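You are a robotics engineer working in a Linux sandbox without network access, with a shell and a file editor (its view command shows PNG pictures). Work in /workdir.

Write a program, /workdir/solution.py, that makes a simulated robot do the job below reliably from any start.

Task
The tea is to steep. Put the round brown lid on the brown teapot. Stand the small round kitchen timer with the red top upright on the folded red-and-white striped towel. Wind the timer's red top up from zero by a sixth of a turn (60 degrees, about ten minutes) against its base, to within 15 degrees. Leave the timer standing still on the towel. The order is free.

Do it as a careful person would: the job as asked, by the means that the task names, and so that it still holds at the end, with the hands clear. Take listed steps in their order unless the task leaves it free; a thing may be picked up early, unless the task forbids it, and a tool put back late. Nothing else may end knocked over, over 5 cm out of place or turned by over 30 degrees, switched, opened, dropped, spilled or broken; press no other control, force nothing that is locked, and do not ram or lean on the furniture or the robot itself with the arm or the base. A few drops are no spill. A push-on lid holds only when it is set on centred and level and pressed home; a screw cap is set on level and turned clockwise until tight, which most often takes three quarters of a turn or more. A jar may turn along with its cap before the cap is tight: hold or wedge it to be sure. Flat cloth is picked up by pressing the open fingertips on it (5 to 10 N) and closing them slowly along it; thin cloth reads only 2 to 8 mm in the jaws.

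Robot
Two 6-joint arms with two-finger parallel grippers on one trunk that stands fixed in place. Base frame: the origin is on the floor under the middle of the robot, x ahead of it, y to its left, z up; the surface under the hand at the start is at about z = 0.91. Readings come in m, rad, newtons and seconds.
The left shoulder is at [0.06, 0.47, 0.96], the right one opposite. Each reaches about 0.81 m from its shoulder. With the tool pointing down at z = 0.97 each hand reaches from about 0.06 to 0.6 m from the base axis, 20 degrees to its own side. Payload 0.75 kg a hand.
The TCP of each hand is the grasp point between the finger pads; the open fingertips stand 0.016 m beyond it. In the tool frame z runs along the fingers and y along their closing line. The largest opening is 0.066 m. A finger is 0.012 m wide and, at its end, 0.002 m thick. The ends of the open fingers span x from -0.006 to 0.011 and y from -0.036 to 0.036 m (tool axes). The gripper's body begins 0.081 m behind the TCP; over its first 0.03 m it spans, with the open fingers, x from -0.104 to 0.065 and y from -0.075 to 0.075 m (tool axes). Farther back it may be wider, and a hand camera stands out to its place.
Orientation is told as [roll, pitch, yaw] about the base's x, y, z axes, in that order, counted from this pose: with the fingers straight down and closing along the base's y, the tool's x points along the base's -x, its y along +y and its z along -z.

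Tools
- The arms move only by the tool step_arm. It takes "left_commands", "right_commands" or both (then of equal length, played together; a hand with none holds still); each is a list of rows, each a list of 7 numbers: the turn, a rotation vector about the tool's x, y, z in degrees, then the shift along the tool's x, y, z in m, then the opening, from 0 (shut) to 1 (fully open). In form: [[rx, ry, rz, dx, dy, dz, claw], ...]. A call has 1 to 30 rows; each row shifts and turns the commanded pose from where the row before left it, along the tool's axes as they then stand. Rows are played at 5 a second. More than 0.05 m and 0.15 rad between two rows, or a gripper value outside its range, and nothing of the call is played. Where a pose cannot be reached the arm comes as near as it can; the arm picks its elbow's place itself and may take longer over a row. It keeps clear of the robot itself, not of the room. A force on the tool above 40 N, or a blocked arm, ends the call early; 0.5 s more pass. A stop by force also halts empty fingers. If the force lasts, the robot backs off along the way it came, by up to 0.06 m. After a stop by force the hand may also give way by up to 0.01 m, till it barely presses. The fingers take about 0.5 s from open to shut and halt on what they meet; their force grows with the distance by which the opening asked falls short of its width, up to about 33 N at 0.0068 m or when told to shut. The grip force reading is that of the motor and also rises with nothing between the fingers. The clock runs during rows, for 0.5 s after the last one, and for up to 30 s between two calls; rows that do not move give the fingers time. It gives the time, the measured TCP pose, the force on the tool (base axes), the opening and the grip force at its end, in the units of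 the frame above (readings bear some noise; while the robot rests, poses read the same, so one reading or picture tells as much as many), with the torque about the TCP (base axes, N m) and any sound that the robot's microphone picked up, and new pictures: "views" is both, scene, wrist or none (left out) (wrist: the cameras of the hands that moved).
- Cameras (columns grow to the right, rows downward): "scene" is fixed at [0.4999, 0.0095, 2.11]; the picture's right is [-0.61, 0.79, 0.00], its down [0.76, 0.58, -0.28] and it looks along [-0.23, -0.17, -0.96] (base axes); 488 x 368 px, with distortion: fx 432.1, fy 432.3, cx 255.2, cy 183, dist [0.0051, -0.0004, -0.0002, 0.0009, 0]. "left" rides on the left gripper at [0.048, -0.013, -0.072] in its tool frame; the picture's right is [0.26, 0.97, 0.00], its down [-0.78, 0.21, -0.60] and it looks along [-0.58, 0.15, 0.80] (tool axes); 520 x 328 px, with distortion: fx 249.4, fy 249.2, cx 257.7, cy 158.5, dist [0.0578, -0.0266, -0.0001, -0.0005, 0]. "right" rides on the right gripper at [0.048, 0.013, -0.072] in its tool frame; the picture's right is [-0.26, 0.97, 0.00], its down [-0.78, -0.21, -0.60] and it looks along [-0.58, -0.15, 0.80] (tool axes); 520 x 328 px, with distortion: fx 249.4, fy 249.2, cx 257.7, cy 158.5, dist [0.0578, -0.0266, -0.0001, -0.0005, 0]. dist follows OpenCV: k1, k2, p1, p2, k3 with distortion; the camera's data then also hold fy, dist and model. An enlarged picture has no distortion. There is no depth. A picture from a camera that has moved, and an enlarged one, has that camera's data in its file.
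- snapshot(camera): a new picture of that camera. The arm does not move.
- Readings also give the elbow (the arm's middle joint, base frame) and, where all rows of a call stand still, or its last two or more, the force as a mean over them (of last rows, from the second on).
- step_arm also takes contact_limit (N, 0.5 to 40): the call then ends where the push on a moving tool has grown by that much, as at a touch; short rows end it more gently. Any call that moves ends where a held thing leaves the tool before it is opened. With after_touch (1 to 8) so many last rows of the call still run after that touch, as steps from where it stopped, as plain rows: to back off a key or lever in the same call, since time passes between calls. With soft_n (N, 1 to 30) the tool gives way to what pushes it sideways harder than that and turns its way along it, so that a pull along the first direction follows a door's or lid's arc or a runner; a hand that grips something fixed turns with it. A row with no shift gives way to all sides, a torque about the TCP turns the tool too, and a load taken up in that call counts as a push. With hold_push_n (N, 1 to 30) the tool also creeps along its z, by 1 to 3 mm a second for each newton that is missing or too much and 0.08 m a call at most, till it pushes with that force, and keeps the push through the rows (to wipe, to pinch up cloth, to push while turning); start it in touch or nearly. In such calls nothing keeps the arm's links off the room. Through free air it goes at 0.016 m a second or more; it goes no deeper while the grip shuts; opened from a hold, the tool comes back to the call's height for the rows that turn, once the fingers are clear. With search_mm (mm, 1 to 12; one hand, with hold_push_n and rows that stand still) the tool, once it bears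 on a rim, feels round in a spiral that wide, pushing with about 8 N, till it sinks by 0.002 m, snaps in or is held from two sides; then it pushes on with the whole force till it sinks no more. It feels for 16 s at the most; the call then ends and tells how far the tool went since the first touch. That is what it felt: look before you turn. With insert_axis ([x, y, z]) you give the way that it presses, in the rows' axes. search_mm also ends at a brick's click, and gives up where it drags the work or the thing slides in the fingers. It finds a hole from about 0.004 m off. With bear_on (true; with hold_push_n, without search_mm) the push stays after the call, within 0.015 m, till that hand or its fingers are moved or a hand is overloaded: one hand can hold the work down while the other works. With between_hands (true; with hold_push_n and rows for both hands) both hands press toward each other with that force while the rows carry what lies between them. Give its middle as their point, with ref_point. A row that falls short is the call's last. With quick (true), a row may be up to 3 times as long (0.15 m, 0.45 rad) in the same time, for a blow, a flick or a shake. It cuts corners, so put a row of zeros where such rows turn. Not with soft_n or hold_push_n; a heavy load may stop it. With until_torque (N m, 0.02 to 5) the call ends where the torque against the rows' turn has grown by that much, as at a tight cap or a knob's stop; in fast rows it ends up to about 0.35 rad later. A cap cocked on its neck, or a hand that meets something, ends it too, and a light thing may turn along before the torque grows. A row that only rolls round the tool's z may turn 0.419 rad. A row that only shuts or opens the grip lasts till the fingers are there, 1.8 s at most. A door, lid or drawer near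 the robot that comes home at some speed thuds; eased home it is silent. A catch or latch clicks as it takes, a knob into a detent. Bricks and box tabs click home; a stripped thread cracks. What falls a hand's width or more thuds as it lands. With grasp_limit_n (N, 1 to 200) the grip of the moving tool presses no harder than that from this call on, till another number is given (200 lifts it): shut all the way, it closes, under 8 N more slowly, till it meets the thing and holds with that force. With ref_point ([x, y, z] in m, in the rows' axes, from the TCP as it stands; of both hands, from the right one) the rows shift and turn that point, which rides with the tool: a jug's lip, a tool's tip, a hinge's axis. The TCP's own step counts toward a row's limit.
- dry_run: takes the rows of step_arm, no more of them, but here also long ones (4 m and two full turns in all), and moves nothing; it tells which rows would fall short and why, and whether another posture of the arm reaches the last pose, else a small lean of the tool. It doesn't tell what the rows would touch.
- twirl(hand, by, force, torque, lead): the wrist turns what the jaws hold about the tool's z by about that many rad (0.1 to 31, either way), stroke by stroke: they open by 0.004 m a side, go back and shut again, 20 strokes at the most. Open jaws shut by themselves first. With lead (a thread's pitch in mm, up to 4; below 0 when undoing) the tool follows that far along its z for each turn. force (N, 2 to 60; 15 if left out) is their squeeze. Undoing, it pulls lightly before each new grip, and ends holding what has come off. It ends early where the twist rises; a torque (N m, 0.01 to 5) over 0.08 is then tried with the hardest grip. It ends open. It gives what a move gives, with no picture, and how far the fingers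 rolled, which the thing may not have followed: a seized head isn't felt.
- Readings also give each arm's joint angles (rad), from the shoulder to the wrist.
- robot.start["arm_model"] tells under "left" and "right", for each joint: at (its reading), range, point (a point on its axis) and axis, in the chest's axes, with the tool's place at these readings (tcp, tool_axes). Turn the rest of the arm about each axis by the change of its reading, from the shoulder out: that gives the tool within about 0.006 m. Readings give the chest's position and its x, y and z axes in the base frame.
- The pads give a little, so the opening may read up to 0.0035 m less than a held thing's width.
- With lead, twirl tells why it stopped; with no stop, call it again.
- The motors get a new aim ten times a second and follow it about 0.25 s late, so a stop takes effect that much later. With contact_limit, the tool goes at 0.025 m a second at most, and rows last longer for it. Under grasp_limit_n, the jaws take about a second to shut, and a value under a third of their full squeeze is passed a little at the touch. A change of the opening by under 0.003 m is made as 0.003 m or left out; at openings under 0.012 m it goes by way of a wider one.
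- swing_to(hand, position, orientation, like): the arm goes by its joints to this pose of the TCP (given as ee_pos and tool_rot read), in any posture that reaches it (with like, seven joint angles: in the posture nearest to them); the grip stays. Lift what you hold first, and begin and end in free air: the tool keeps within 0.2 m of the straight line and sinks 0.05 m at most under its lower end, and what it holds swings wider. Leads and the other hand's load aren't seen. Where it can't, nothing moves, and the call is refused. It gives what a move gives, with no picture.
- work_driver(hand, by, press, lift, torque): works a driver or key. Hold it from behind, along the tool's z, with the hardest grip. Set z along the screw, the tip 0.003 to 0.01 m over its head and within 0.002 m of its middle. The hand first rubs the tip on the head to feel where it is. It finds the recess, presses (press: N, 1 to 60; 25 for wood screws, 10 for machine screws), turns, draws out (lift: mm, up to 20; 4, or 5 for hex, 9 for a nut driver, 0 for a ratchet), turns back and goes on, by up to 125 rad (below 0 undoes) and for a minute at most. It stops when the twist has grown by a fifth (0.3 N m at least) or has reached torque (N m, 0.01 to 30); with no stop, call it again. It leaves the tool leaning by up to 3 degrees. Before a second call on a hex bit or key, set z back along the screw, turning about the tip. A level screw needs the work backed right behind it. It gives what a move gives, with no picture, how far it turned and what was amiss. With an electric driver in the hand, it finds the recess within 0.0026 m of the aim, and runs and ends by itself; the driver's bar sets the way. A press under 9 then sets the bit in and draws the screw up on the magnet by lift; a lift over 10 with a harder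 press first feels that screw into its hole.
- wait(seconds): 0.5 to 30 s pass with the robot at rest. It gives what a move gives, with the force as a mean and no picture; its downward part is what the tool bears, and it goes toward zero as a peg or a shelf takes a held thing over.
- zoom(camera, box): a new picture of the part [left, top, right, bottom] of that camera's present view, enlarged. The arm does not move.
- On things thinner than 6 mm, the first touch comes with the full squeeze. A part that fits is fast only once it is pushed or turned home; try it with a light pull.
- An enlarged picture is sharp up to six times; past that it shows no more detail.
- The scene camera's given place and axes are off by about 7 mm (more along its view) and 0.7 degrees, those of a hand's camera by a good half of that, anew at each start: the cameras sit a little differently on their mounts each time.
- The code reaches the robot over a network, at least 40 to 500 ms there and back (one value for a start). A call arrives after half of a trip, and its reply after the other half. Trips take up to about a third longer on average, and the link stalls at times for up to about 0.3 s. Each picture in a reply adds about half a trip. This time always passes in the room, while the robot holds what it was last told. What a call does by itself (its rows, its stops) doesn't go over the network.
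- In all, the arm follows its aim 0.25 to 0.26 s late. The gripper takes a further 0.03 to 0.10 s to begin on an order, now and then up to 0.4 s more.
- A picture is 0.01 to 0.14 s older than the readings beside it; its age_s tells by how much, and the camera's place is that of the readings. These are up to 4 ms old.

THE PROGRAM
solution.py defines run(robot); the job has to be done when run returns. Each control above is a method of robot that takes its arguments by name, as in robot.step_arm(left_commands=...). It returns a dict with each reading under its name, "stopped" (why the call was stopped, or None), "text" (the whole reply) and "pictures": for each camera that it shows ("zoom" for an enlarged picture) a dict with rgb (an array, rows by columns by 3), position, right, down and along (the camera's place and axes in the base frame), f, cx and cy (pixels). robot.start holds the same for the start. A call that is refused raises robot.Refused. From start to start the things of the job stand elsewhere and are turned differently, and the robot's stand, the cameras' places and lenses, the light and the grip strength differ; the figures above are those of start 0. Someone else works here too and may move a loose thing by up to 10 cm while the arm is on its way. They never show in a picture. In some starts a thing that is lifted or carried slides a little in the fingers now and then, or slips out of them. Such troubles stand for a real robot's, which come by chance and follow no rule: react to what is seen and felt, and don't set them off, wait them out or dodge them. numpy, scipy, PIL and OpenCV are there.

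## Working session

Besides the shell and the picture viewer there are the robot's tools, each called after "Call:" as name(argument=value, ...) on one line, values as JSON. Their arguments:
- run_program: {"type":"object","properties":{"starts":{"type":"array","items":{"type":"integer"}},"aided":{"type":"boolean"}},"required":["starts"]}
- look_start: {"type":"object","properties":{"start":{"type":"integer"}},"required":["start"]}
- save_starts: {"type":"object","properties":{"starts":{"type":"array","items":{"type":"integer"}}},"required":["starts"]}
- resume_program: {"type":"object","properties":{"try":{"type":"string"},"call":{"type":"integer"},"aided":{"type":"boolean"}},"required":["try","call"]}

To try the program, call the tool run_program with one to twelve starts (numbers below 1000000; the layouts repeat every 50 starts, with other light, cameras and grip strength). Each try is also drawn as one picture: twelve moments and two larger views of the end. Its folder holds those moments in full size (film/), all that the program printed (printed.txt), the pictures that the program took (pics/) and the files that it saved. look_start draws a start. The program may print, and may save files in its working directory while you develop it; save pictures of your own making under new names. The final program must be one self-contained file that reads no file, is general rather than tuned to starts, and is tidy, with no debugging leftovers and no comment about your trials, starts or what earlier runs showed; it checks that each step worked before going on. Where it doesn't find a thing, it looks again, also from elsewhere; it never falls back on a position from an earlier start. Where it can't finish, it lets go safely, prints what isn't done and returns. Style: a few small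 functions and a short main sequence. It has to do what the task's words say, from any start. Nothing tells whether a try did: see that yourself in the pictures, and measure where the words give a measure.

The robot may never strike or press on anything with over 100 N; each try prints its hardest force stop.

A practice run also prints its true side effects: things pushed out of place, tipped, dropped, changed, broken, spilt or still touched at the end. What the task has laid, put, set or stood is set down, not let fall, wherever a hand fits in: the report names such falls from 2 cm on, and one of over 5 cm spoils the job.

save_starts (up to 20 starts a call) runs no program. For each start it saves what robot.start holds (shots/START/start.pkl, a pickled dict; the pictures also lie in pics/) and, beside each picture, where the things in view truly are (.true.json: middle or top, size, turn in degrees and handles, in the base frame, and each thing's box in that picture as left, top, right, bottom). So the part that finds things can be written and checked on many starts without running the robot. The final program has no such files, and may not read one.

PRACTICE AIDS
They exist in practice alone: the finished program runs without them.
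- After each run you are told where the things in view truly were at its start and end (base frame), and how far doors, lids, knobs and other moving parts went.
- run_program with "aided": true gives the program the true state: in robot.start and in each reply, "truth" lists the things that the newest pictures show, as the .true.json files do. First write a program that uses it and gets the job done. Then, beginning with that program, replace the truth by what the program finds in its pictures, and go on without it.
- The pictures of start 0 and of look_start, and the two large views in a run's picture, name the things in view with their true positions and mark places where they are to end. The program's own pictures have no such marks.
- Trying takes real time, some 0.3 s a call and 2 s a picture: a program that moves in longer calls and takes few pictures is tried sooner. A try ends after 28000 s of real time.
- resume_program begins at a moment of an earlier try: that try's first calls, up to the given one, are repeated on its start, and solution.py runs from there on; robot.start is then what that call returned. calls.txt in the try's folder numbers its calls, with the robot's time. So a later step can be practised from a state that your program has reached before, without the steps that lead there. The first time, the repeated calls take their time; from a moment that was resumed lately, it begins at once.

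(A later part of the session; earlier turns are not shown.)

```bash
cd /workdir; cat > dev/mont.py <<'E'
import sys,cv2,numpy as np
def montage(ims,cols,out,labels=None):
    h=max(i.shape[0] for i in ims); w=max(i.shape[1] for i in ims)
    rows=(len(ims)+cols-1)//cols
    M=np.zeros((rows*h,cols*w,3),np.uint8)
    for k,i in enumerate(ims):
        r,c=divmod(k,cols); M[r*h:r*h+i.shape[0],c*w:c*w+i.shape[1]]=i
        if labels: cv2.putText(M,str(labels[k]),(c*w+4,r*h+16),0,0.5,(0,255,255),1)
    cv2.imwrite(out,M)
if __name__=='__main__':
    cols=int(sys.argv[2]); fs=sys.argv[3:]
    montage([cv2.imread(f) for f in fs],cols,sys.argv[1],[f[-28:] for f in fs])
E
python3 dev/mont.py dev/m1.png 4 $(for i in 1 2 3 4 5 6 7 8 9 10 11 12; do echo shots/$i/pics/000_scene.png; done)
python3 dev/mont.py dev/m2.png 4 $(for i in 13 14 15 16 17 18 19 20 21 22 23 24; do echo shots/$i/pics/000_scene.png; done)
python3 - <<'E'
import json,glob,numpy as np
d={}
for s in range(40):
    t=json.load(open(f'shots/{s}/pics/000_scene.true.json'))['things']
    row=[]
    for x in t:
        d.setdefault(x['name'],[]).append(x['centre']+x.get('size',[0,0,0]))
    T={x['name']:x for x in t}
    print(s,[ (T[n]['centre'][:2]) if n in T else None for n in ['teapot lid','teapot','folded tea towel','kitchen timer']], T['teapot']['yaw'], T['dial']['now'])
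for k,v in d.items():
    v=np.array(v); print(k,len(v),v.min(0),v.max(0))
E
```

```text
0 [[0.399, -0.433], [0.62, -0.344], [0.41, -0.179], [0.271, 0.122]] 90.0 0.0
1 [[0.356, -0.236], [0.62, -0.194], [0.46, 0.01], [0.29, 0.045]] 90.0 0.0
2 [[0.36, -0.214], [0.62, -0.194], [0.341, 0.035], [0.403, 0.25]] 90.0 0.0
3 [[0.397, -0.11], [0.62, -0.16], [0.441, 0.101], [0.413, 0.343]] -109.0 0.0
4 [[0.35, -0.222], [0.62, -0.144], [0.411, 0.024], [0.396, 0.323]] 90.0 0.0
5 [[0.384, -0.305], [0.62, -0.194], [0.363, -0.005], [0.308, 0.247]] 90.0 0.0
6 [[0.455, -0.229], [0.62, -0.094], [0.376, 0.042], [0.391, 0.311]] 90.0 0.0
7 [[0.492, -0.267], [0.67, -0.294], [0.468, -0.093], [0.408, 0.094]] 90.0 0.0
8 [[0.46, -0.29], [0.636, -0.194], [0.414, 0.055], [0.259, 0.345]] 95.0 0.0
9 [[0.48, -0.284], [0.67, -0.194], [0.378, -0.003], [0.409, 0.215]] 90.0 0.0
10 [[0.515, -0.217], [0.696, -0.105], [0.502, 0.007], [0.349, 0.198]] -89.0 0.0
11 [[0.422, -0.356], [0.634, -0.131], [0.329, -0.034], [0.344, 0.258]] 83.0 0.0
12 [[0.445, -0.224], [0.612, -0.125], [0.387, 0.046], [0.323, 0.299]] 80.0 0.0
13 [[0.31, -0.17], [0.534, -0.147], [0.343, 0.134], [0.366, 0.346]] -136.0 0.0
14 [[0.419, -0.302], [0.62, -0.144], [0.393, 0.04], [0.351, 0.326]] 90.0 0.0
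15 [[0.482, -0.204], [0.635, -0.13], [0.414, -0.002], [0.381, 0.218]] -85.0 0.0
16 [[0.517, -0.271], [0.67, -0.144], [0.483, 0.0], [0.33, 0.172]] 90.0 0.0
17 [[0.478, -0.27], [0.63, -0.233], [0.43, 0.001], [0.407, 0.181]] -91.0 0.0
18 [[0.483, -0.24], [0.655, -0.122], [0.465, 0.137], [0.252, 0.25]] -93.0 0.0
19 [[0.43, -0.292], [0.596, -0.14], [0.356, 0.052], [0.386, 0.339]] -2.0 0.0
20 [[0.358, -0.272], [0.643, -0.189], [0.423, -0.007], [0.302, 0.285]] -96.0 0.0
21 [[0.346, -0.34], [0.62, -0.244], [0.402, -0.068], [0.364, 0.247]] 90.0 0.0
22 [[0.424, -0.157], [0.667, -0.056], [0.462, 0.006], [0.455, 0.171]] -92.0 0.0
23 [[0.436, -0.261], [0.62, -0.194], [0.417, -0.06], [0.309, 0.301]] 90.0 0.0
24 [[0.369, -0.071], [0.6, -0.064], [0.328, 0.122], [0.405, 0.32]] 173.0 0.0
25 [[0.364, -0.202], [0.62, -0.094], [0.413, 0.041], [0.354, 0.308]] 90.0 0.0
26 [[0.423, -0.228], [0.62, -0.144], [0.353, 0.062], [0.291, 0.304]] 90.0 0.0
27 [[0.421, -0.125], [0.627, -0.133], [0.403, 0.054], [0.329, 0.256]] 90.0 0.0
28 [[0.511, -0.29], [0.714, -0.142], [0.475, 0.047], [0.421, 0.281]] 81.0 0.0
29 [[0.42, -0.178], [0.62, -0.144], [0.397, 0.001], [0.285, 0.209]] 90.0 0.0
30 [[0.442, -0.191], [0.614, -0.191], [0.403, -0.001], [0.432, 0.343]] -82.0 0.0
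31 [[0.326, -0.105], [0.534, -0.125], [0.497, 0.15], [0.373, 0.416]] -9.0 0.0
32 [[0.509, -0.201], [0.67, -0.144], [0.51, 0.06], [0.345, 0.171]] 90.0 0.0
33 [[0.478, -0.123], [0.648, -0.137], [0.401, 0.073], [0.443, 0.267]] -95.0 0.0
34 [[0.358, -0.213], [0.569, -0.121], [0.47, 0.087], [0.281, 0.2]] -180.0 0.0
35 [[0.439, -0.279], [0.65, -0.17], [0.423, 0.017], [0.462, 0.266]] -95.0 0.0
36 [[0.421, -0.138], [0.594, -0.19], [0.383, 0.044], [0.272, 0.228]] -82.0 0.0
37 [[0.466, -0.275], [0.674, -0.15], [0.518, 0.053], [0.42, 0.252]] -176.0 0.0
38 [[0.428, -0.214], [0.67, -0.144], [0.437, 0.019], [0.324, 0.347]] 90.0 0.0
39 [[0.372, -0.139], [0.67, -0.144], [0.39, 0.105], [0.41, 0.362]] 90.0 0.0
teapot lid 40 [ 0.31  -0.433  0.93   0.086  0.086  0.04 ] [ 0.517 -0.071  0.93   0.086  0.086  0.04 ]
teapot 40 [ 0.534 -0.344  0.969  0.253  0.14   0.119] [ 0.714 -0.056  0.969  0.253  0.14   0.119]
kitchen timer 40 [0.252 0.045 0.927 0.062 0.062 0.034] [0.462 0.416 0.927 0.062 0.062 0.034]
folded tea towel 40 [ 0.328 -0.179  0.918  0.158  0.164  0.017] [0.518 0.15  0.918 0.158 0.164 0.017]
dial 40 [0.252 0.045 0.958 0.    0.    0.   ] [0.462 0.416 0.958 0.    0.    0.   ]
mug 4 [ 0.4   -0.501  0.772  0.119  0.08   0.11 ] [0.551 0.681 0.965 0.119 0.08  0.11 ]
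kitchen scale tare button 2 [0.529 0.6   0.929 0.    0.    0.   ] [0.579 0.65  0.929 0.    0.    0.   ]
kitchen scale 1 [0.615 0.655 0.919 0.17  0.22  0.018] [0.615 0.655 0.919 0.17  0.22  0.018]
measuring jug 31 [0.575 0.235 0.982 0.173 0.12  0.145] [0.625 0.385 0.982 0.173 0.12  0.145]
cereal bowl 7 [0.69  0.11  0.944 0.15  0.148 0.068] [0.69  0.21  0.944 0.15  0.148 0.068]
```

View /workdir/dev/m1.png

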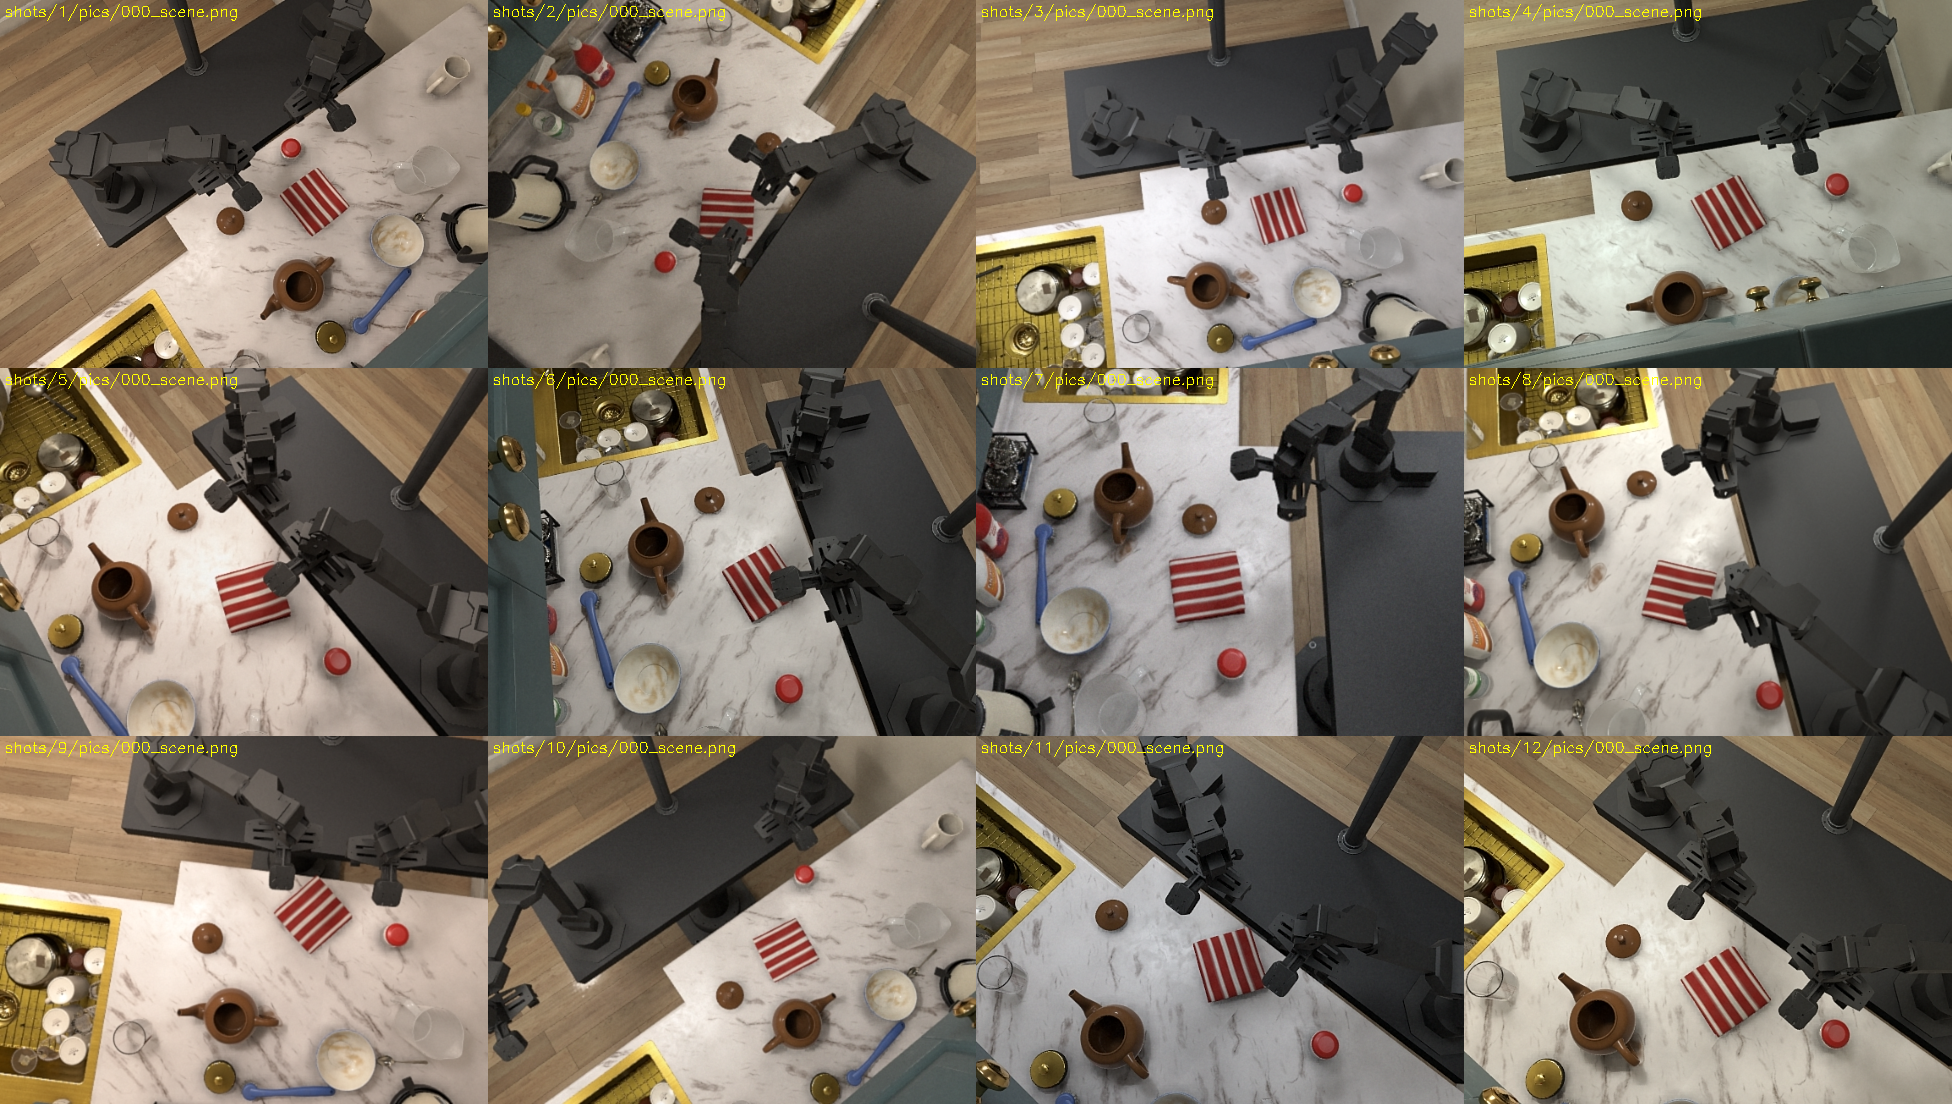

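```bash
cd /workdir; python3 dev/mont.py dev/m1.png 3 $(for i in 1 2 3 4 5 6 7 8 9; do echo shots/$i/pics/000_left.png; done)
python3 dev/mont.py dev/m2.png 3 $(for i in 1 2 3 4 5 6 7 8 9; do echo shots/$i/pics/000_right.png; done)
python3 - <<'E'
import pickle,numpy as np
for s in range(0,12):
    st=pickle.load(open(f'shots/{s}/start.pkl','rb'))
    for c in ['left','right']:
        p=st['pictures'][c]
        print(s,c,p['rgb'].shape,p['f'],p['fy'],p['cx'],p['cy'],p['dist'],p['position']-np.array(st[c+'_ee_pos']),p['along'],st[c+'_tool_rot'])
E
```

```text
0 left (328, 520, 3) 249.4 249.2 257.7 158.5 [ 0.0578 -0.0266 -0.0001 -0.0005  0.    ] [-0.0492 -0.0123  0.0729] [ 0.5739  0.1521 -0.8047] [0.0, 0.005, 0.0]
0 right (328, 520, 3) 249.4 249.2 257.7 158.5 [ 0.0578 -0.0266 -0.0001 -0.0005  0.    ] [-0.0478  0.0122  0.074 ] [ 0.5697 -0.1536 -0.8074] [-0.002, 0.009, 0.002]
1 left (328, 520, 3) 249.4 249.2 257.7 158.5 [ 0.0578 -0.0266 -0.0001 -0.0005  0.    ] [-0.048  -0.0126  0.0731] [ 0.5735  0.1611 -0.8033] [0.012, 0.005, -0.002]
1 right (328, 520, 3) 249.4 249.2 257.7 158.5 [ 0.0578 -0.0266 -0.0001 -0.0005  0.    ] [-0.0486  0.0133  0.0737] [ 0.5731 -0.1581 -0.8041] [-0.007, 0.006, 0.002]
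2 left (328, 520, 3) 249.4 249.2 257.7 158.5 [ 0.0578 -0.0266 -0.0001 -0.0005  0.    ] [-0.0477 -0.0123  0.0726] [ 0.5726  0.1609 -0.8038] [0.011, 0.005, 0.0]
2 right (328, 520, 3) 249.4 249.2 257.7 158.5 [ 0.0578 -0.0266 -0.0001 -0.0005  0.    ] [-0.0484  0.0137  0.0738] [ 0.5722 -0.1607 -0.8042] [-0.01, 0.007, 0.0]
3 left (328, 520, 3) 249.4 249.2 257.7 158.5 [ 0.0578 -0.0266 -0.0001 -0.0005  0.    ] [-0.0473 -0.0135  0.0729] [ 0.572   0.159  -0.8047] [0.007, 0.004, 0.0]
3 right (328, 520, 3) 249.4 249.2 257.7 158.5 [ 0.0578 -0.0266 -0.0001 -0.0005  0.    ] [-0.0481  0.014   0.0735] [ 0.5726 -0.1599 -0.8041] [-0.011, 0.005, 0.0]
4 left (328, 520, 3) 249.4 249.2 257.7 158.5 [ 0.0578 -0.0266 -0.0001 -0.0005  0.    ] [-0.049  -0.0136  0.0729] [ 0.5727  0.1589 -0.8043] [0.007, 0.005, 0.0]
4 right (328, 520, 3) 249.4 249.2 257.7 158.5 [ 0.0578 -0.0266 -0.0001 -0.0005  0.    ] [-0.0478  0.013   0.0741] [ 0.5716 -0.1613 -0.8045] [-0.011, 0.005, 0.0]
5 left (328, 520, 3) 249.4 249.2 257.7 158.5 [ 0.0578 -0.0266 -0.0001 -0.0005  0.    ] [-0.0472 -0.0143  0.0729] [ 0.5724  0.1617 -0.8039] [0.011, 0.005, -0.002]
5 right (328, 520, 3) 249.4 249.2 257.7 158.5 [ 0.0578 -0.0266 -0.0001 -0.0005  0.    ] [-0.0472  0.014   0.0745] [ 0.5724 -0.1591 -0.8044] [-0.011, 0.005, 0.002]
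6 left (328, 520, 3) 249.4 249.2 257.7 158.5 [ 0.0578 -0.0266 -0.0001 -0.0005  0.    ] [-0.0471 -0.0138  0.0734] [ 0.572   0.1579 -0.8049] [0.005, 0.005, 0.0]
6 right (328, 520, 3) 249.4 249.2 257.7 158.5 [ 0.0578 -0.0266 -0.0001 -0.0005  0.    ] [-0.0474  0.0138  0.0739] [ 0.5707 -0.1592 -0.8057] [-0.01, 0.007, 0.002]
7 left (328, 520, 3) 249.4 249.2 257.7 158.5 [ 0.0578 -0.0266 -0.0001 -0.0005  0.    ] [-0.0488 -0.0136  0.0726] [ 0.5706  0.1549 -0.8065] [0.0, 0.005, 0.004]
7 right (328, 520, 3) 249.4 249.2 257.7 158.5 [ 0.0578 -0.0266 -0.0001 -0.0005  0.    ] [-0.0474  0.0132  0.0735] [ 0.5708 -0.16   -0.8054] [-0.009, 0.007, 0.0]
8 left (328, 520, 3) 249.4 249.2 257.7 158.5 [ 0.0578 -0.0266 -0.0001 -0.0005  0.    ] [-0.047  -0.0144  0.0729] [ 0.5723  0.1561 -0.8051] [0.007, 0.007, -0.002]
8 right (328, 520, 3) 249.4 249.2 257.7 158.5 [ 0.0578 -0.0266 -0.0001 -0.0005  0.    ] [-0.0477  0.0139  0.0738] [ 0.5731 -0.1641 -0.8029] [-0.012, 0.005, 0.0]
9 left (328, 520, 3) 249.4 249.2 257.7 158.5 [ 0.0578 -0.0266 -0.0001 -0.0005  0.    ] [-0.0476 -0.0124  0.0732] [ 0.5706  0.1618 -0.8051] [0.012, 0.007, -0.001]
9 right (328, 520, 3) 249.4 249.2 257.7 158.5 [ 0.0578 -0.0266 -0.0001 -0.0005  0.    ] [-0.0484  0.0136  0.074 ] [ 0.5723 -0.1605 -0.8043] [-0.011, 0.005, 0.002]
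10 left (328, 520, 3) 249.4 249.2 257.7 158.5 [ 0.0578 -0.0266 -0.0001 -0.0005  0.    ] [-0.0475 -0.0125  0.0729] [ 0.5722  0.1584 -0.8047] [0.009, 0.005, -0.003]
10 right (328, 520, 3) 249.4 249.2 257.7 158.5 [ 0.0578 -0.0266 -0.0001 -0.0005  0.    ] [-0.0466  0.0115  0.0736] [ 0.5606 -0.1376 -0.8166] [0.018, 0.019, 0.002]
11 left (328, 520, 3) 249.4 249.2 257.7 158.5 [ 0.0578 -0.0266 -0.0001 -0.0005  0.    ] [-0.048  -0.0141  0.0731] [ 0.5712  0.1585 -0.8053] [0.009, 0.009, -0.003]
11 right (328, 520, 3) 249.4 249.2 257.7 158.5 [ 0.0578 -0.0266 -0.0001 -0.0005  0.    ] [-0.0471  0.0134  0.0737] [ 0.5724 -0.1619 -0.8038] [-0.01, 0.007, 0.0]
```

View /workdir/dev/m1.png

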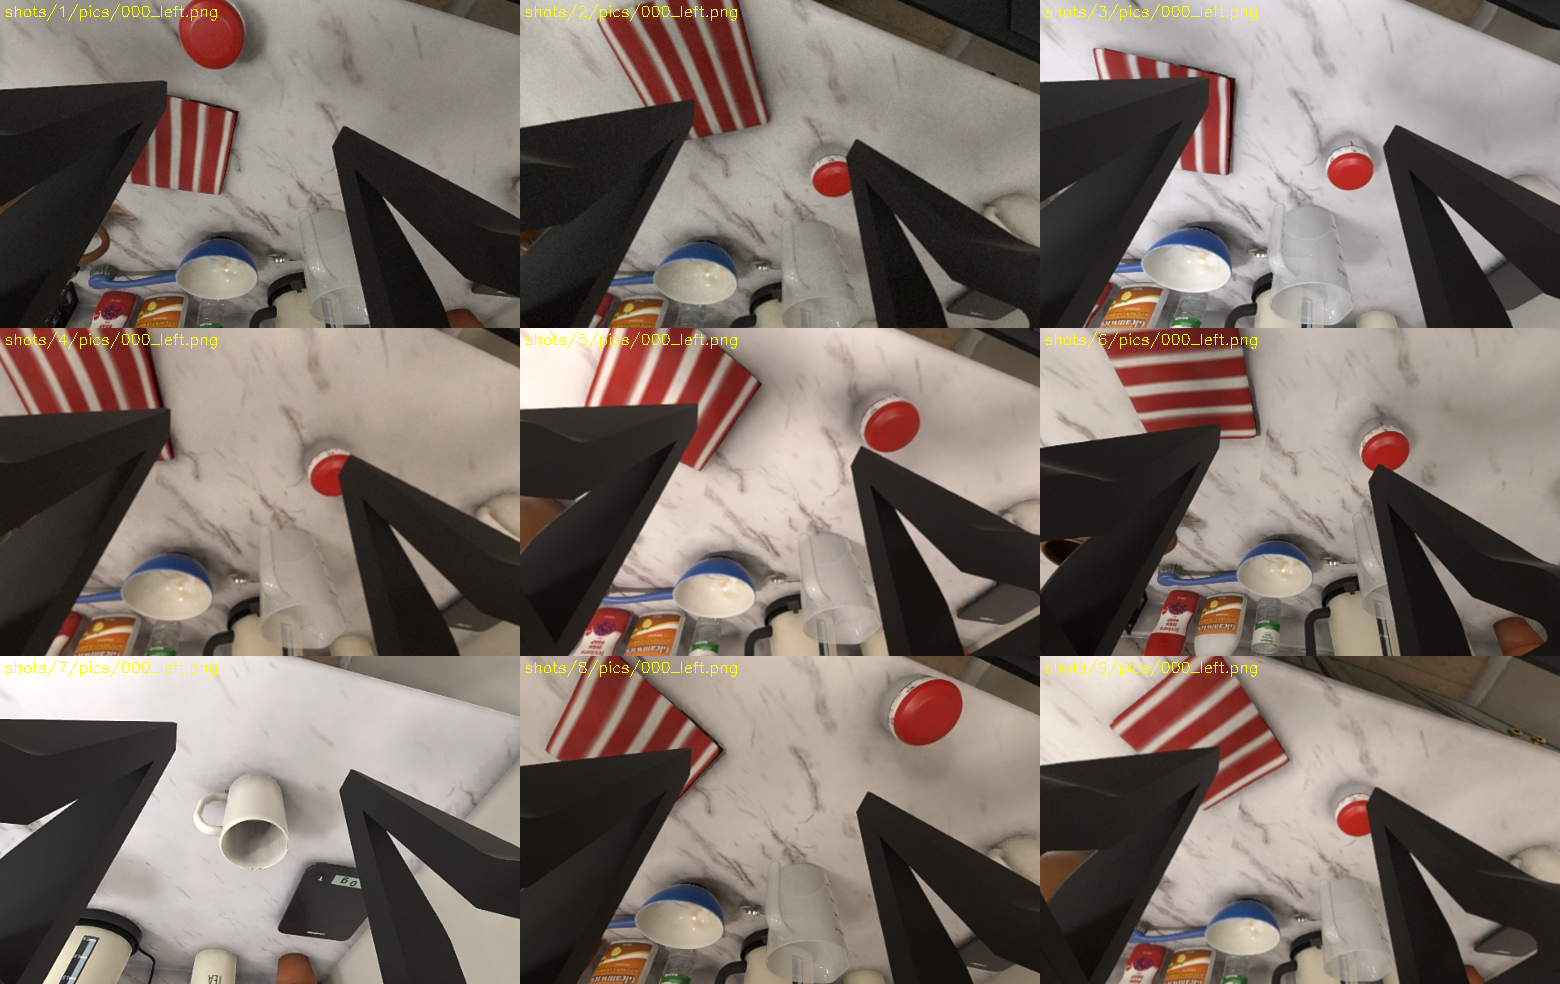

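View /workdir/dev/m2.png

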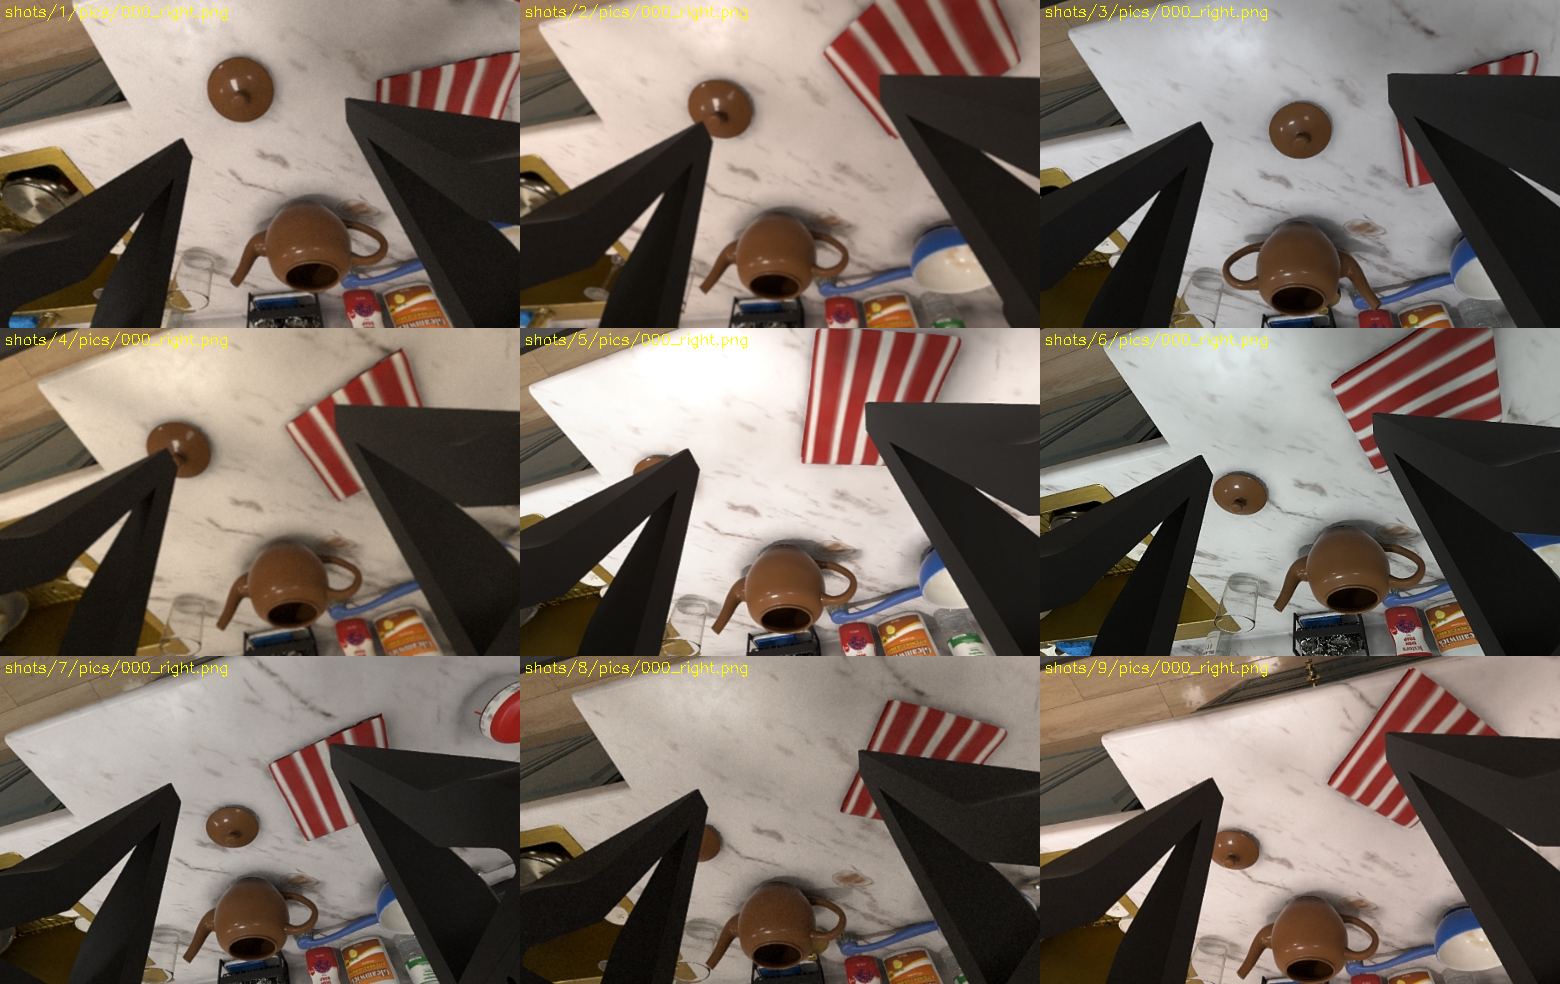

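```bash
cd /workdir; cat > dev/lib0.py <<'E'
import numpy as np, cv2, pickle
from scipy.spatial.transform import Rotation as Rot
FLIP=np.diag([-1.,1,-1])
def rot(rpy): return Rot.from_euler('xyz',rpy).as_matrix()@FLIP
def rpy(R): return Rot.from_matrix(R@FLIP).as_euler('xyz')
class Arm:
    def __init__(s,robot,side):
        s.r=robot; s.side=side; s.grip=1.0; s.upd(robot.start); s.cp=s.p.copy(); s.cR=s.R.copy()
    def upd(s,o):
        s.o=o; s.p=np.array(o[s.side+'_ee_pos']); s.R=rot(o[s.side+'_tool_rot'])
    def rows(s,p,R,step=0.03,turn=0.12,n=None,frm=None):
        p0,R0=frm or (s.cp,s.cR)
        rv=Rot.from_matrix(R0.T@R).as_rotvec()
        n=n or int(max(1,np.ceil(np.linalg.norm(p-p0)/step),np.ceil(np.linalg.norm(rv)/turn)))
        rows=[];Rk=R0
        for k in range(n):
            rows.append([*np.degrees(rv/n),*(Rk.T@(p-p0)/n),s.grip]); Rk=Rk@Rot.from_rotvec(rv/n).as_matrix()
        return [[float(x) for x in r] for r in rows]
    def go(s,p,R=None,step=0.03,turn=0.12,n=None,hold=0,**kw):
        R=s.cR if R is None else R; p=np.array(p,float)
        rows=s.rows(p,R,step,turn,n)+[[0,0,0,0,0,0,s.grip]]*hold
        for i in range(0,len(rows),30):
            o=s.r.step_arm(**{s.side+'_commands':rows[i:i+30]},**kw)
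        s.upd(o); s.cp=p; s.cR=R
        s.show(); return o
    def show(s):
        o=s.o
        print(f"t={o['time']:.1f} {s.side} cmd",np.round(s.cp,4),np.round(rpy(s.cR),3),'err',np.round((s.p-s.cp)*1000,1),np.round(np.degrees(Rot.from_matrix(s.R@s.cR.T).as_rotvec()),1),'F',o[s.side+'_wrist_force'],o[s.side+'_ft_torque'],'gap',o[s.side+'_finger_gap'],o[s.side+'_finger_force'],o['stopped'])
def project(pic,P):
    P=np.atleast_2d(P)-pic['position']
    c=P@np.array([pic['right'],pic['down'],pic['along']]).T
    x,y=c[:,0]/c[:,2],c[:,1]/c[:,2]
    if pic.get('dist') is not None:
        k1,k2,p1,p2,k3=pic['dist']; r2=x*x+y*y; g=1+k1*r2+k2*r2*r2+k3*r2**3
        x,y=x*g+2*p1*x*y+p2*(r2+2*x*x),y*g+p1*(r2+2*y*y)+2*p2*x*y
    return np.c_[pic['f']*x+pic['cx'],pic.get('fy',pic['f'])*y+pic['cy']]
def thing(o,name):
    t=o['truth']
    if isinstance(t,dict): t=t.get('things',t)
    return [x for x in t if x['name']==name][0]
E
cat dev/lib0.py > solution.py; cat >> solution.py <<'E'
def run(robot):
    print(robot.start['truth'])
    L=Arm(robot,'left'); Rr=Arm(robot,'right')
    log=[]
    T=np.array(thing(robot.start,'dial')['centre']); lid=np.array(thing(robot.start,'teapot lid')['centre']); pot=np.array(thing(robot.start,'teapot')['centre'])
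    def zoom(a,P,half):
        o=robot.snapshot(camera=a.side); log.append(o)
        u,v=project(o['pictures'][a.side],P)[0]
        z=robot.zoom(camera=a.side,box=[int(max(0,u-half*1.3)),int(max(0,v-half)),int(min(520,u+half*1.3)),int(min(328,v+half))]); log.append(z)
        print({k:(v if k!='rgb' else v.shape) for k,v in z['pictures']['zoom'].items()})
    o=L.go(T+[-0.07,0,0.10],rot([0,0,0]))
    print(o['text'])
    zoom(L,T,80)
    L.go(T+[-0.03,0,0.05],rot([0,0,0])); zoom(L,T,110)
    L.go(L.cp,hold=3)
    L.go(L.cp,hold=3)
    L.go(T+[-0.07,0,0.08],rot([0,0,0]))
    L.go(T+[-0.06,0.06,0.02],rot([0,-0.7,-0.8])); zoom(L,T,110)
    Rr.go(lid+[-0.07,0,0.09],rot([0,0,0])); zoom(Rr,lid,110)
    Rr.go(pot+[-0.1,0,0.17],rot([0,0,0])); zoom(Rr,pot+[0,0,0.06],110)
    Rr.go(pot+[-0.02,0,0.14],rot([0,0,0])); zoom(Rr,pot+[0,0,0.06],130)
    o=robot.snapshot(camera='scene'); log.append(o)
    u,v=project(o['pictures']['scene'],T)[0]
    z=robot.zoom(camera='scene',box=[int(u-40),int(v-30),int(u+40),int(v+30)]); log.append(z)
    print({k:(v if k!='rgb' else v.shape) for k,v in z['pictures']['zoom'].items()})
    print(z['truth'])
    pickle.dump(log,open('log.pkl','wb'))
E
```

```text
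(no output)
```

Call:
run_program(starts=[4], aided=true)

```text
start 4: the program ran to its end; ended at 20 s after 23 calls; force stops 0; side effects: none; picture: runs/003_start4/film.png
truly, at the start (base frame, m): teapot lid middle [0.35, -0.222, 0.93], turned -136.0 degrees; teapot middle [0.62, -0.144, 0.969], turned 90.0 degrees; kitchen timer middle [0.396, 0.323, 0.927], turned -174.0 degrees; folded tea towel middle [0.411, 0.024, 0.918], turned -71.0 degrees; dial middle [0.396, 0.323, 0.958], turned to 0.0 degrees (shut 0.0, open 355.0); measuring jug middle [0.575, 0.335, 0.982], turned -130.0 degrees; cereal bowl middle [0.69, 0.16, 0.944], turned -90.0 degrees
truly, at the end (base frame, m): teapot lid middle [0.35, -0.222, 0.93], turned -136.0 degrees; teapot middle [0.62, -0.144, 0.969], turned 90.0 degrees; kitchen timer middle [0.396, 0.323, 0.927], turned -174.0 degrees; folded tea towel middle [0.411, 0.024, 0.918], turned -71.0 degrees; dial middle [0.396, 0.323, 0.958], turned to 0.0 degrees (shut 0.0, open 355.0); measuring jug middle [0.575, 0.335, 0.982], turned -130.0 degrees; mug middle [0.4, 0.631, 0.965], turned -90.0 degrees; teaspoon middle [0.688, 0.325, 0.917], turned -86.0 degrees; tumbler middle [0.7, -0.38, 0.956], turned -90.0 degrees; sink stopper middle [0.785, -0.15, 0.938], turned -90.0 degrees; cereal bowl middle [0.69, 0.16, 0.944], turned -90.0 degrees; dish brush middle [0.8, 0.03, 0.93], turned -84.0 degrees
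truly, parts that move: dial turns from 0 (shut) to 355 (open) degrees: 0 at the start, 0 to 0 on the way, 0 at the end; kettle switch turns from 0 (shut) to 14 (open) degrees: 0 at the start, 0 to 0 on the way, 0 at the end
.36, -0.08] gap 0.0659 0.0 None
{'position': array([ 0.4082, -0.1554,  1.1789]), 'right': array([0.2559, 0.9667, 0.0077]), 'down': array([ 0.7761, -0.2102,  0.5946]), 'along': array([ 0.5764, -0.1461, -0.804 ]), 'f': 371.0, 'cx': 165.3, 'cy': 80.5, 'age_s': 0.046, 'rgb': (327, 520, 3)}
{'position': array([ 0.6702, -0.0318,  2.3002]), 'right': array([0.1686, 0.9857, 0.    ]), 'down': array([ 0.9551, -0.1634, -0.2473]), 'along': array([-0.2438,  0.0417, -0.9689]), 'f': 3165.0, 'cx': -444.8, 'cy': 161.6, 'age_s': 0.022, 'rgb': (372, 488, 3)}
[{'name': 'teapot lid', 'centre': [0.35, -0.222, 0.93], 'size': [0.086, 0.086, 0.04], 'yaw': -136.0, 'tilt': 0, 'foot_top_z': [0.91, 0.95], 'handles': [[0.35, -0.222, 0.946]]}, {'name': 'teapot', 'centre': [0.62, -0.144, 0.969], 'size': [0.253, 0.14, 0.119], 'yaw': 90.0, 'tilt': 0, 'foot_top_z': [0.91, 1.029], 'handles': [[0.62, -0.023, 0.978]]}, {'name': 'kitchen timer', 'centre': [0.396, 0.323, 0.927], 'size': [0.062, 0.062, 0.034], 'yaw': -174.0, 'tilt': 0, 'foot_top_z': [0.91, 0.944]}, {'name': 'folded tea towel', 'centre': [0.411, 0.024, 0.918], 'size': [0.158, 0.164, 0.017], 'yaw': -71.0, 'tilt': 0, 'foot_top_z': [0.909, 0.927]}, {'name': 'dial', 'centre': [0.396, 0.323, 0.958], 'moves': 'turns', 'axis': [0.0, 0.0, -1.0], 'pivot': [0.396, 0.323, 0.949], 'now': 0.0, 'shut_open': [0.0, 355.0]}, {'name': 'measuring jug', 'centre': [0.575, 0.335, 0.982], 'size': [0.173, 0.12, 0.145], 'yaw': -130.0, 'tilt': 0, 'foot_top_z': [0.91, 1.055], 'handles': [[0.523, 0.273, 0.99]]}, {'name': 'mug', 'centre': [0.4, 0.631, 0.965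], 'size': [0.119, 0.08, 0.11], 'yaw': -90.0, 'tilt': 0, 'foot_top_z': [0.91, 1.02], 'handles': [[0.4, 0.579, 0.97]]}, {'name': 'teaspoon', 'centre': [0.688, 0.325, 0.917], 'size': [0.14, 0.029, 0.014], 'yaw': -86.0, 'tilt': 0, 'foot_top_z': [0.91, 0.924], 'handles': [[0.687, 0.344, 0.917]]}, {'name': 'tumbler', 'centre': [0.7, -0.38, 0.956], 'size': [0.08, 0.078, 0.092], 'yaw': -90.0, 'tilt': 0, 'foot_top_z': [0.91, 1.002]}, {'name': 'sink stopper', 'centre': [0.785, -0.15, 0.938], 'size': [0.079, 0.079, 0.057], 'yaw': -90.0, 'tilt': 0, 'foot_top_z': [0.91, 0.967], 'handles': [[0.785, -0.15, 0.96]]}, {'name': 'cereal bowl', 'centre': [0.69, 0.16, 0.944], 'size': [0.15, 0.148, 0.068], 'yaw': -90.0, 'tilt': 0, 'foot_top_z': [0.91, 0.978]}, {'name': 'dish brush', 'centre': [0.8, 0.03, 0.93], 'size': [0.25, 0.05, 0.039], 'yaw': -84.0, 'tilt': 0, 'foot_top_z': [0.91, 0.949], 'handles': [[0.793, 0.095, 0.923]]}]
```

```bash
cd /workdir; R=runs/003_start4; ls $R $R/pics; cut -c1-260 $R/printed.txt | grep -v "^\[{" ; cat $R/calls.txt | cut -c1-150; python3 dev/mont.py dev/m1.png 3 $R/pics/*zoom*.png
```

```text
runs/003_start4:
calls.txt
film
film.png
log.pkl
pics
printed.txt
solution.py

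runs/003_start4/pics:
000_left.json
000_left.png
000_right.json
000_right.png
000_scene.json
000_scene.png
002_left.json
002_left.png
003_zoom.json
003_zoom.png
005_left.json
005_left.png
006_zoom.json
006_zoom.png
013_left.json
013_left.png
014_zoom.json
014_zoom.png
016_right.json
016_right.png
017_zoom.json
017_zoom.png
020_right.json
020_right.png
021_zoom.json
021_zoom.png
023_right.json
023_right.png
024_zoom.json
024_zoom.png
025_scene.json
025_scene.png
026_zoom.json
026_zoom.png
t=1.9 left cmd [0.326 0.323 1.058] [0. 0. 0.] err [ 1.5 -1.6 -4.4] [ 0.4  1.  -0.1] F [11.8, -7.7, 5.0] [0.29, 0.3, 0.05] gap 0.0659 0.0 None
time: 1.9
left_ee_pos: [0.3275, 0.3214, 1.0536]
left_tool_rot: [0.007, 0.017, -0.002]
left_wrist_force: [11.8, -7.7, 5.0]
left_ft_torque: [0.29, 0.3, 0.05]
left_finger_gap: 0.0659
left_finger_force: 0.0
left_joint angles: [0.506, -0.162, 0.0, 1.775, 0.002, 1.55, 0.503]
left_elbow: [0.0692, 0.465, 1.2661]
right_ee_pos: [0.2738, -0.0965, 1.1546]
right_tool_rot: [-0.012, 0.005, 0.0]
right_wrist_force: [-4.6, -9.1, -8.5]
right_ft_torque: [0.33, -0.08, 0.03]
right_finger_gap: 0.0659
right_finger_force: 0.1
right_joint angles: [1.052, 0.379, 0.0, 0.714, -0.002, 2.061, 1.051]
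right_elbow: [0.1429, -0.3261, 1.2171]
left joints allow a turn about the tool's z of: [3.491, -2.443]
chest position: [-0.0, -0.0, 0.9599]
chest axes: [[1.0, 0.0, 0.0], [0.0, 1.0, 0.0], [0.0, 0.0, 1.0]]
{'position': array([0.2787, 0.3086, 1.1266]), 'right': array([-0.2522,  0.9677,  0.0104]), 'down': array([0.7861, 0.1985, 0.5854]), 'along': array([ 0.5643,  0.1557, -0.8107]), 'f': 512.9, 'cx': 303.3, 'cy': 172.7, 'age_s': 0.026, 'rgb': (327, 520, 3)}
t=3.9 left cmd [0.366 0.323 1.008] [0. 0. 0.] err [-1.2 -0.6  6.6] [-0.5 -0.6 -0.2] F [0.9, -2.5, 5.7] [0.3, 0.32, 0.03] gap 0.0659 0.0 None
{'position': array([0.315 , 0.3102, 1.086 ]), 'right': array([-0.252 ,  0.9676, -0.0095]), 'down': array([0.7716, 0.2069, 0.6016]), 'along': array([ 0.5841,  0.1443, -0.7988]), 'f': 375.1, 'cx': 276.6, 'cy': 193.5, 'age_s': 0.019, 'rgb': (327, 520, 3)}
t=6.0 left cmd [0.366 0.323 1.008] [0. 0. 0.] err [-1.2 -0.4  5.2] [-0.5 -0.5 -0.2] F [-1.8, 0.6, 3.8] [0.3, 0.3, -0.02] gap 0.0659 0.0 None
t=7.5 left cmd [0.366 0.323 1.008] [0. 0. 0.] err [-1.3 -0.4  5. ] [-0.5 -0.4 -0.2] F [-2.0, 0.7, 4.3] [0.25, 0.3, -0.03] gap 0.0659 0.0 None
t=8.6 left cmd [0.326 0.323 1.038] [0. 0. 0.] err [ 4.2 -0.1 -4. ] [ 0.   0.4 -0.3] F [11.1, -5.9, 2.2] [-0.13, -0.37, -0.05] gap 0.0659 0.0 None
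t=11.1 left cmd [0.336 0.383 0.978] [ 0.  -0.7 -0.8] err [-0.3 -1.2 -0.7] [-0.5  0.4 -0.2] F [8.6, 0.2, 1.9] [0.03, 0.21, -0.17] gap 0.0659 0.1 None
{'position': array([0.2676, 0.4336, 1.0017]), 'right': array([ 0.5593,  0.8103, -0.1751]), 'down': array([0.2957, 0.0023, 0.9552]), 'along': array([ 0.7744, -0.5861, -0.2383]), 'f': 374.8, 'cx': 280.9, 'cy': 173.1, 'age_s': 0.046, 'rgb': (327, 520, 3)}
t=13.8 right cmd [ 0.28  -0.222  1.02 ] [0. 0. 0.] err [ 0.7  2.8 -2.6] [-0.7  0.5  0.1] F [10.1, 11.8, 5.2] [-0.35, 0.2, -0.03] gap 0.0659 0.0 None
{'position': array([ 0.2331, -0.2071,  1.0903]), 'right': array([ 0.2548,  0.9669, -0.0132]), 'down': array([ 0.7816, -0.1979,  0.5915]), 'along': array([ 0.5693, -0.161 , -0.8062]), 'f': 374.8, 'cx': 229.0, 'cy': 165.9, 'age_s': 0.026, 'rgb': (327, 520, 3)}
t=16.9 right cmd [ 0.52  -0.144  1.139] [0. 0. 0.] err [-66.3 -22.6 -25.9] [ 1.1 -0.9  0. ] F [-2.2, -1.5, 2.6] [0.22, -0.38, -0.09] gap 0.0659 0.0 None
{'position': array([ 0.4051, -0.1551,  1.1817]), 'right': array([0.2559, 0.9667, 0.0074]), 'down': array([ 0.7764, -0.2101,  0.5942]), 'along': array([ 0.5759, -0.1463, -0.8043]), 'f': 405.7, 'cx': 157.5, 'cy': 57.4, 'age_s': 0.051, 'rgb': (327, 520, 3)}
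t=18.4 right cmd [ 0.6   -0.144  1.109] [0. 0. 0.] err [-143.6  -23.2   -5.5] [0.2 0.3 0.1] F [-6.2, -4.3, -2.2] [0.15, -0.36, -0.08] gap 0.0659 0.0 None
{'position': array([ 0.4082, -0.1554,  1.1789]), 'right': array([0.2559, 0.9667, 0.0077]), 'down': array([ 0.7761, -0.2102,  0.5946]), 'along': array([ 0.5764, -0.1461, -0.804 ]), 'f': 371.0, 'cx': 165.3, 'cy': 80.5, 'age_s': 0.046, 'rgb': (327, 520, 3)}
{'position': array([ 0.6702, -0.0318,  2.3002]), 'right': array([0.1686, 0.9857, 0.    ]), 'down': array([ 0.9551, -0.1634, -0.2473]), 'along': array([-0.2438,  0.0417, -0.9689]), 'f': 3165.0, 'cx': -444.8, 'cy': 161.6, 'age_s': 0.022, 'rgb': (372, 488, 3)}
1 1.9 s step_arm
2 2.1 s snapshot
3 2.4 s zoom
4 3.9 s step_arm
5 4.0 s snapshot
6 4.3 s zoom
7 6.0 s step_arm
8 7.5 s step_arm
9 8.6 s step_arm
10 11.1 s step_arm
11 11.3 s snapshot
12 11.6 s zoom
13 13.8 s step_arm
14 14.0 s snapshot
15 14.3 s zoom
16 16.9 s step_arm
17 17.1 s snapshot
18 17.4 s zoom
19 18.4 s step_arm
20 18.6 s snapshot
21 18.9 s zoom
22 19.2 s snapshot
23 19.5 s zoom
```

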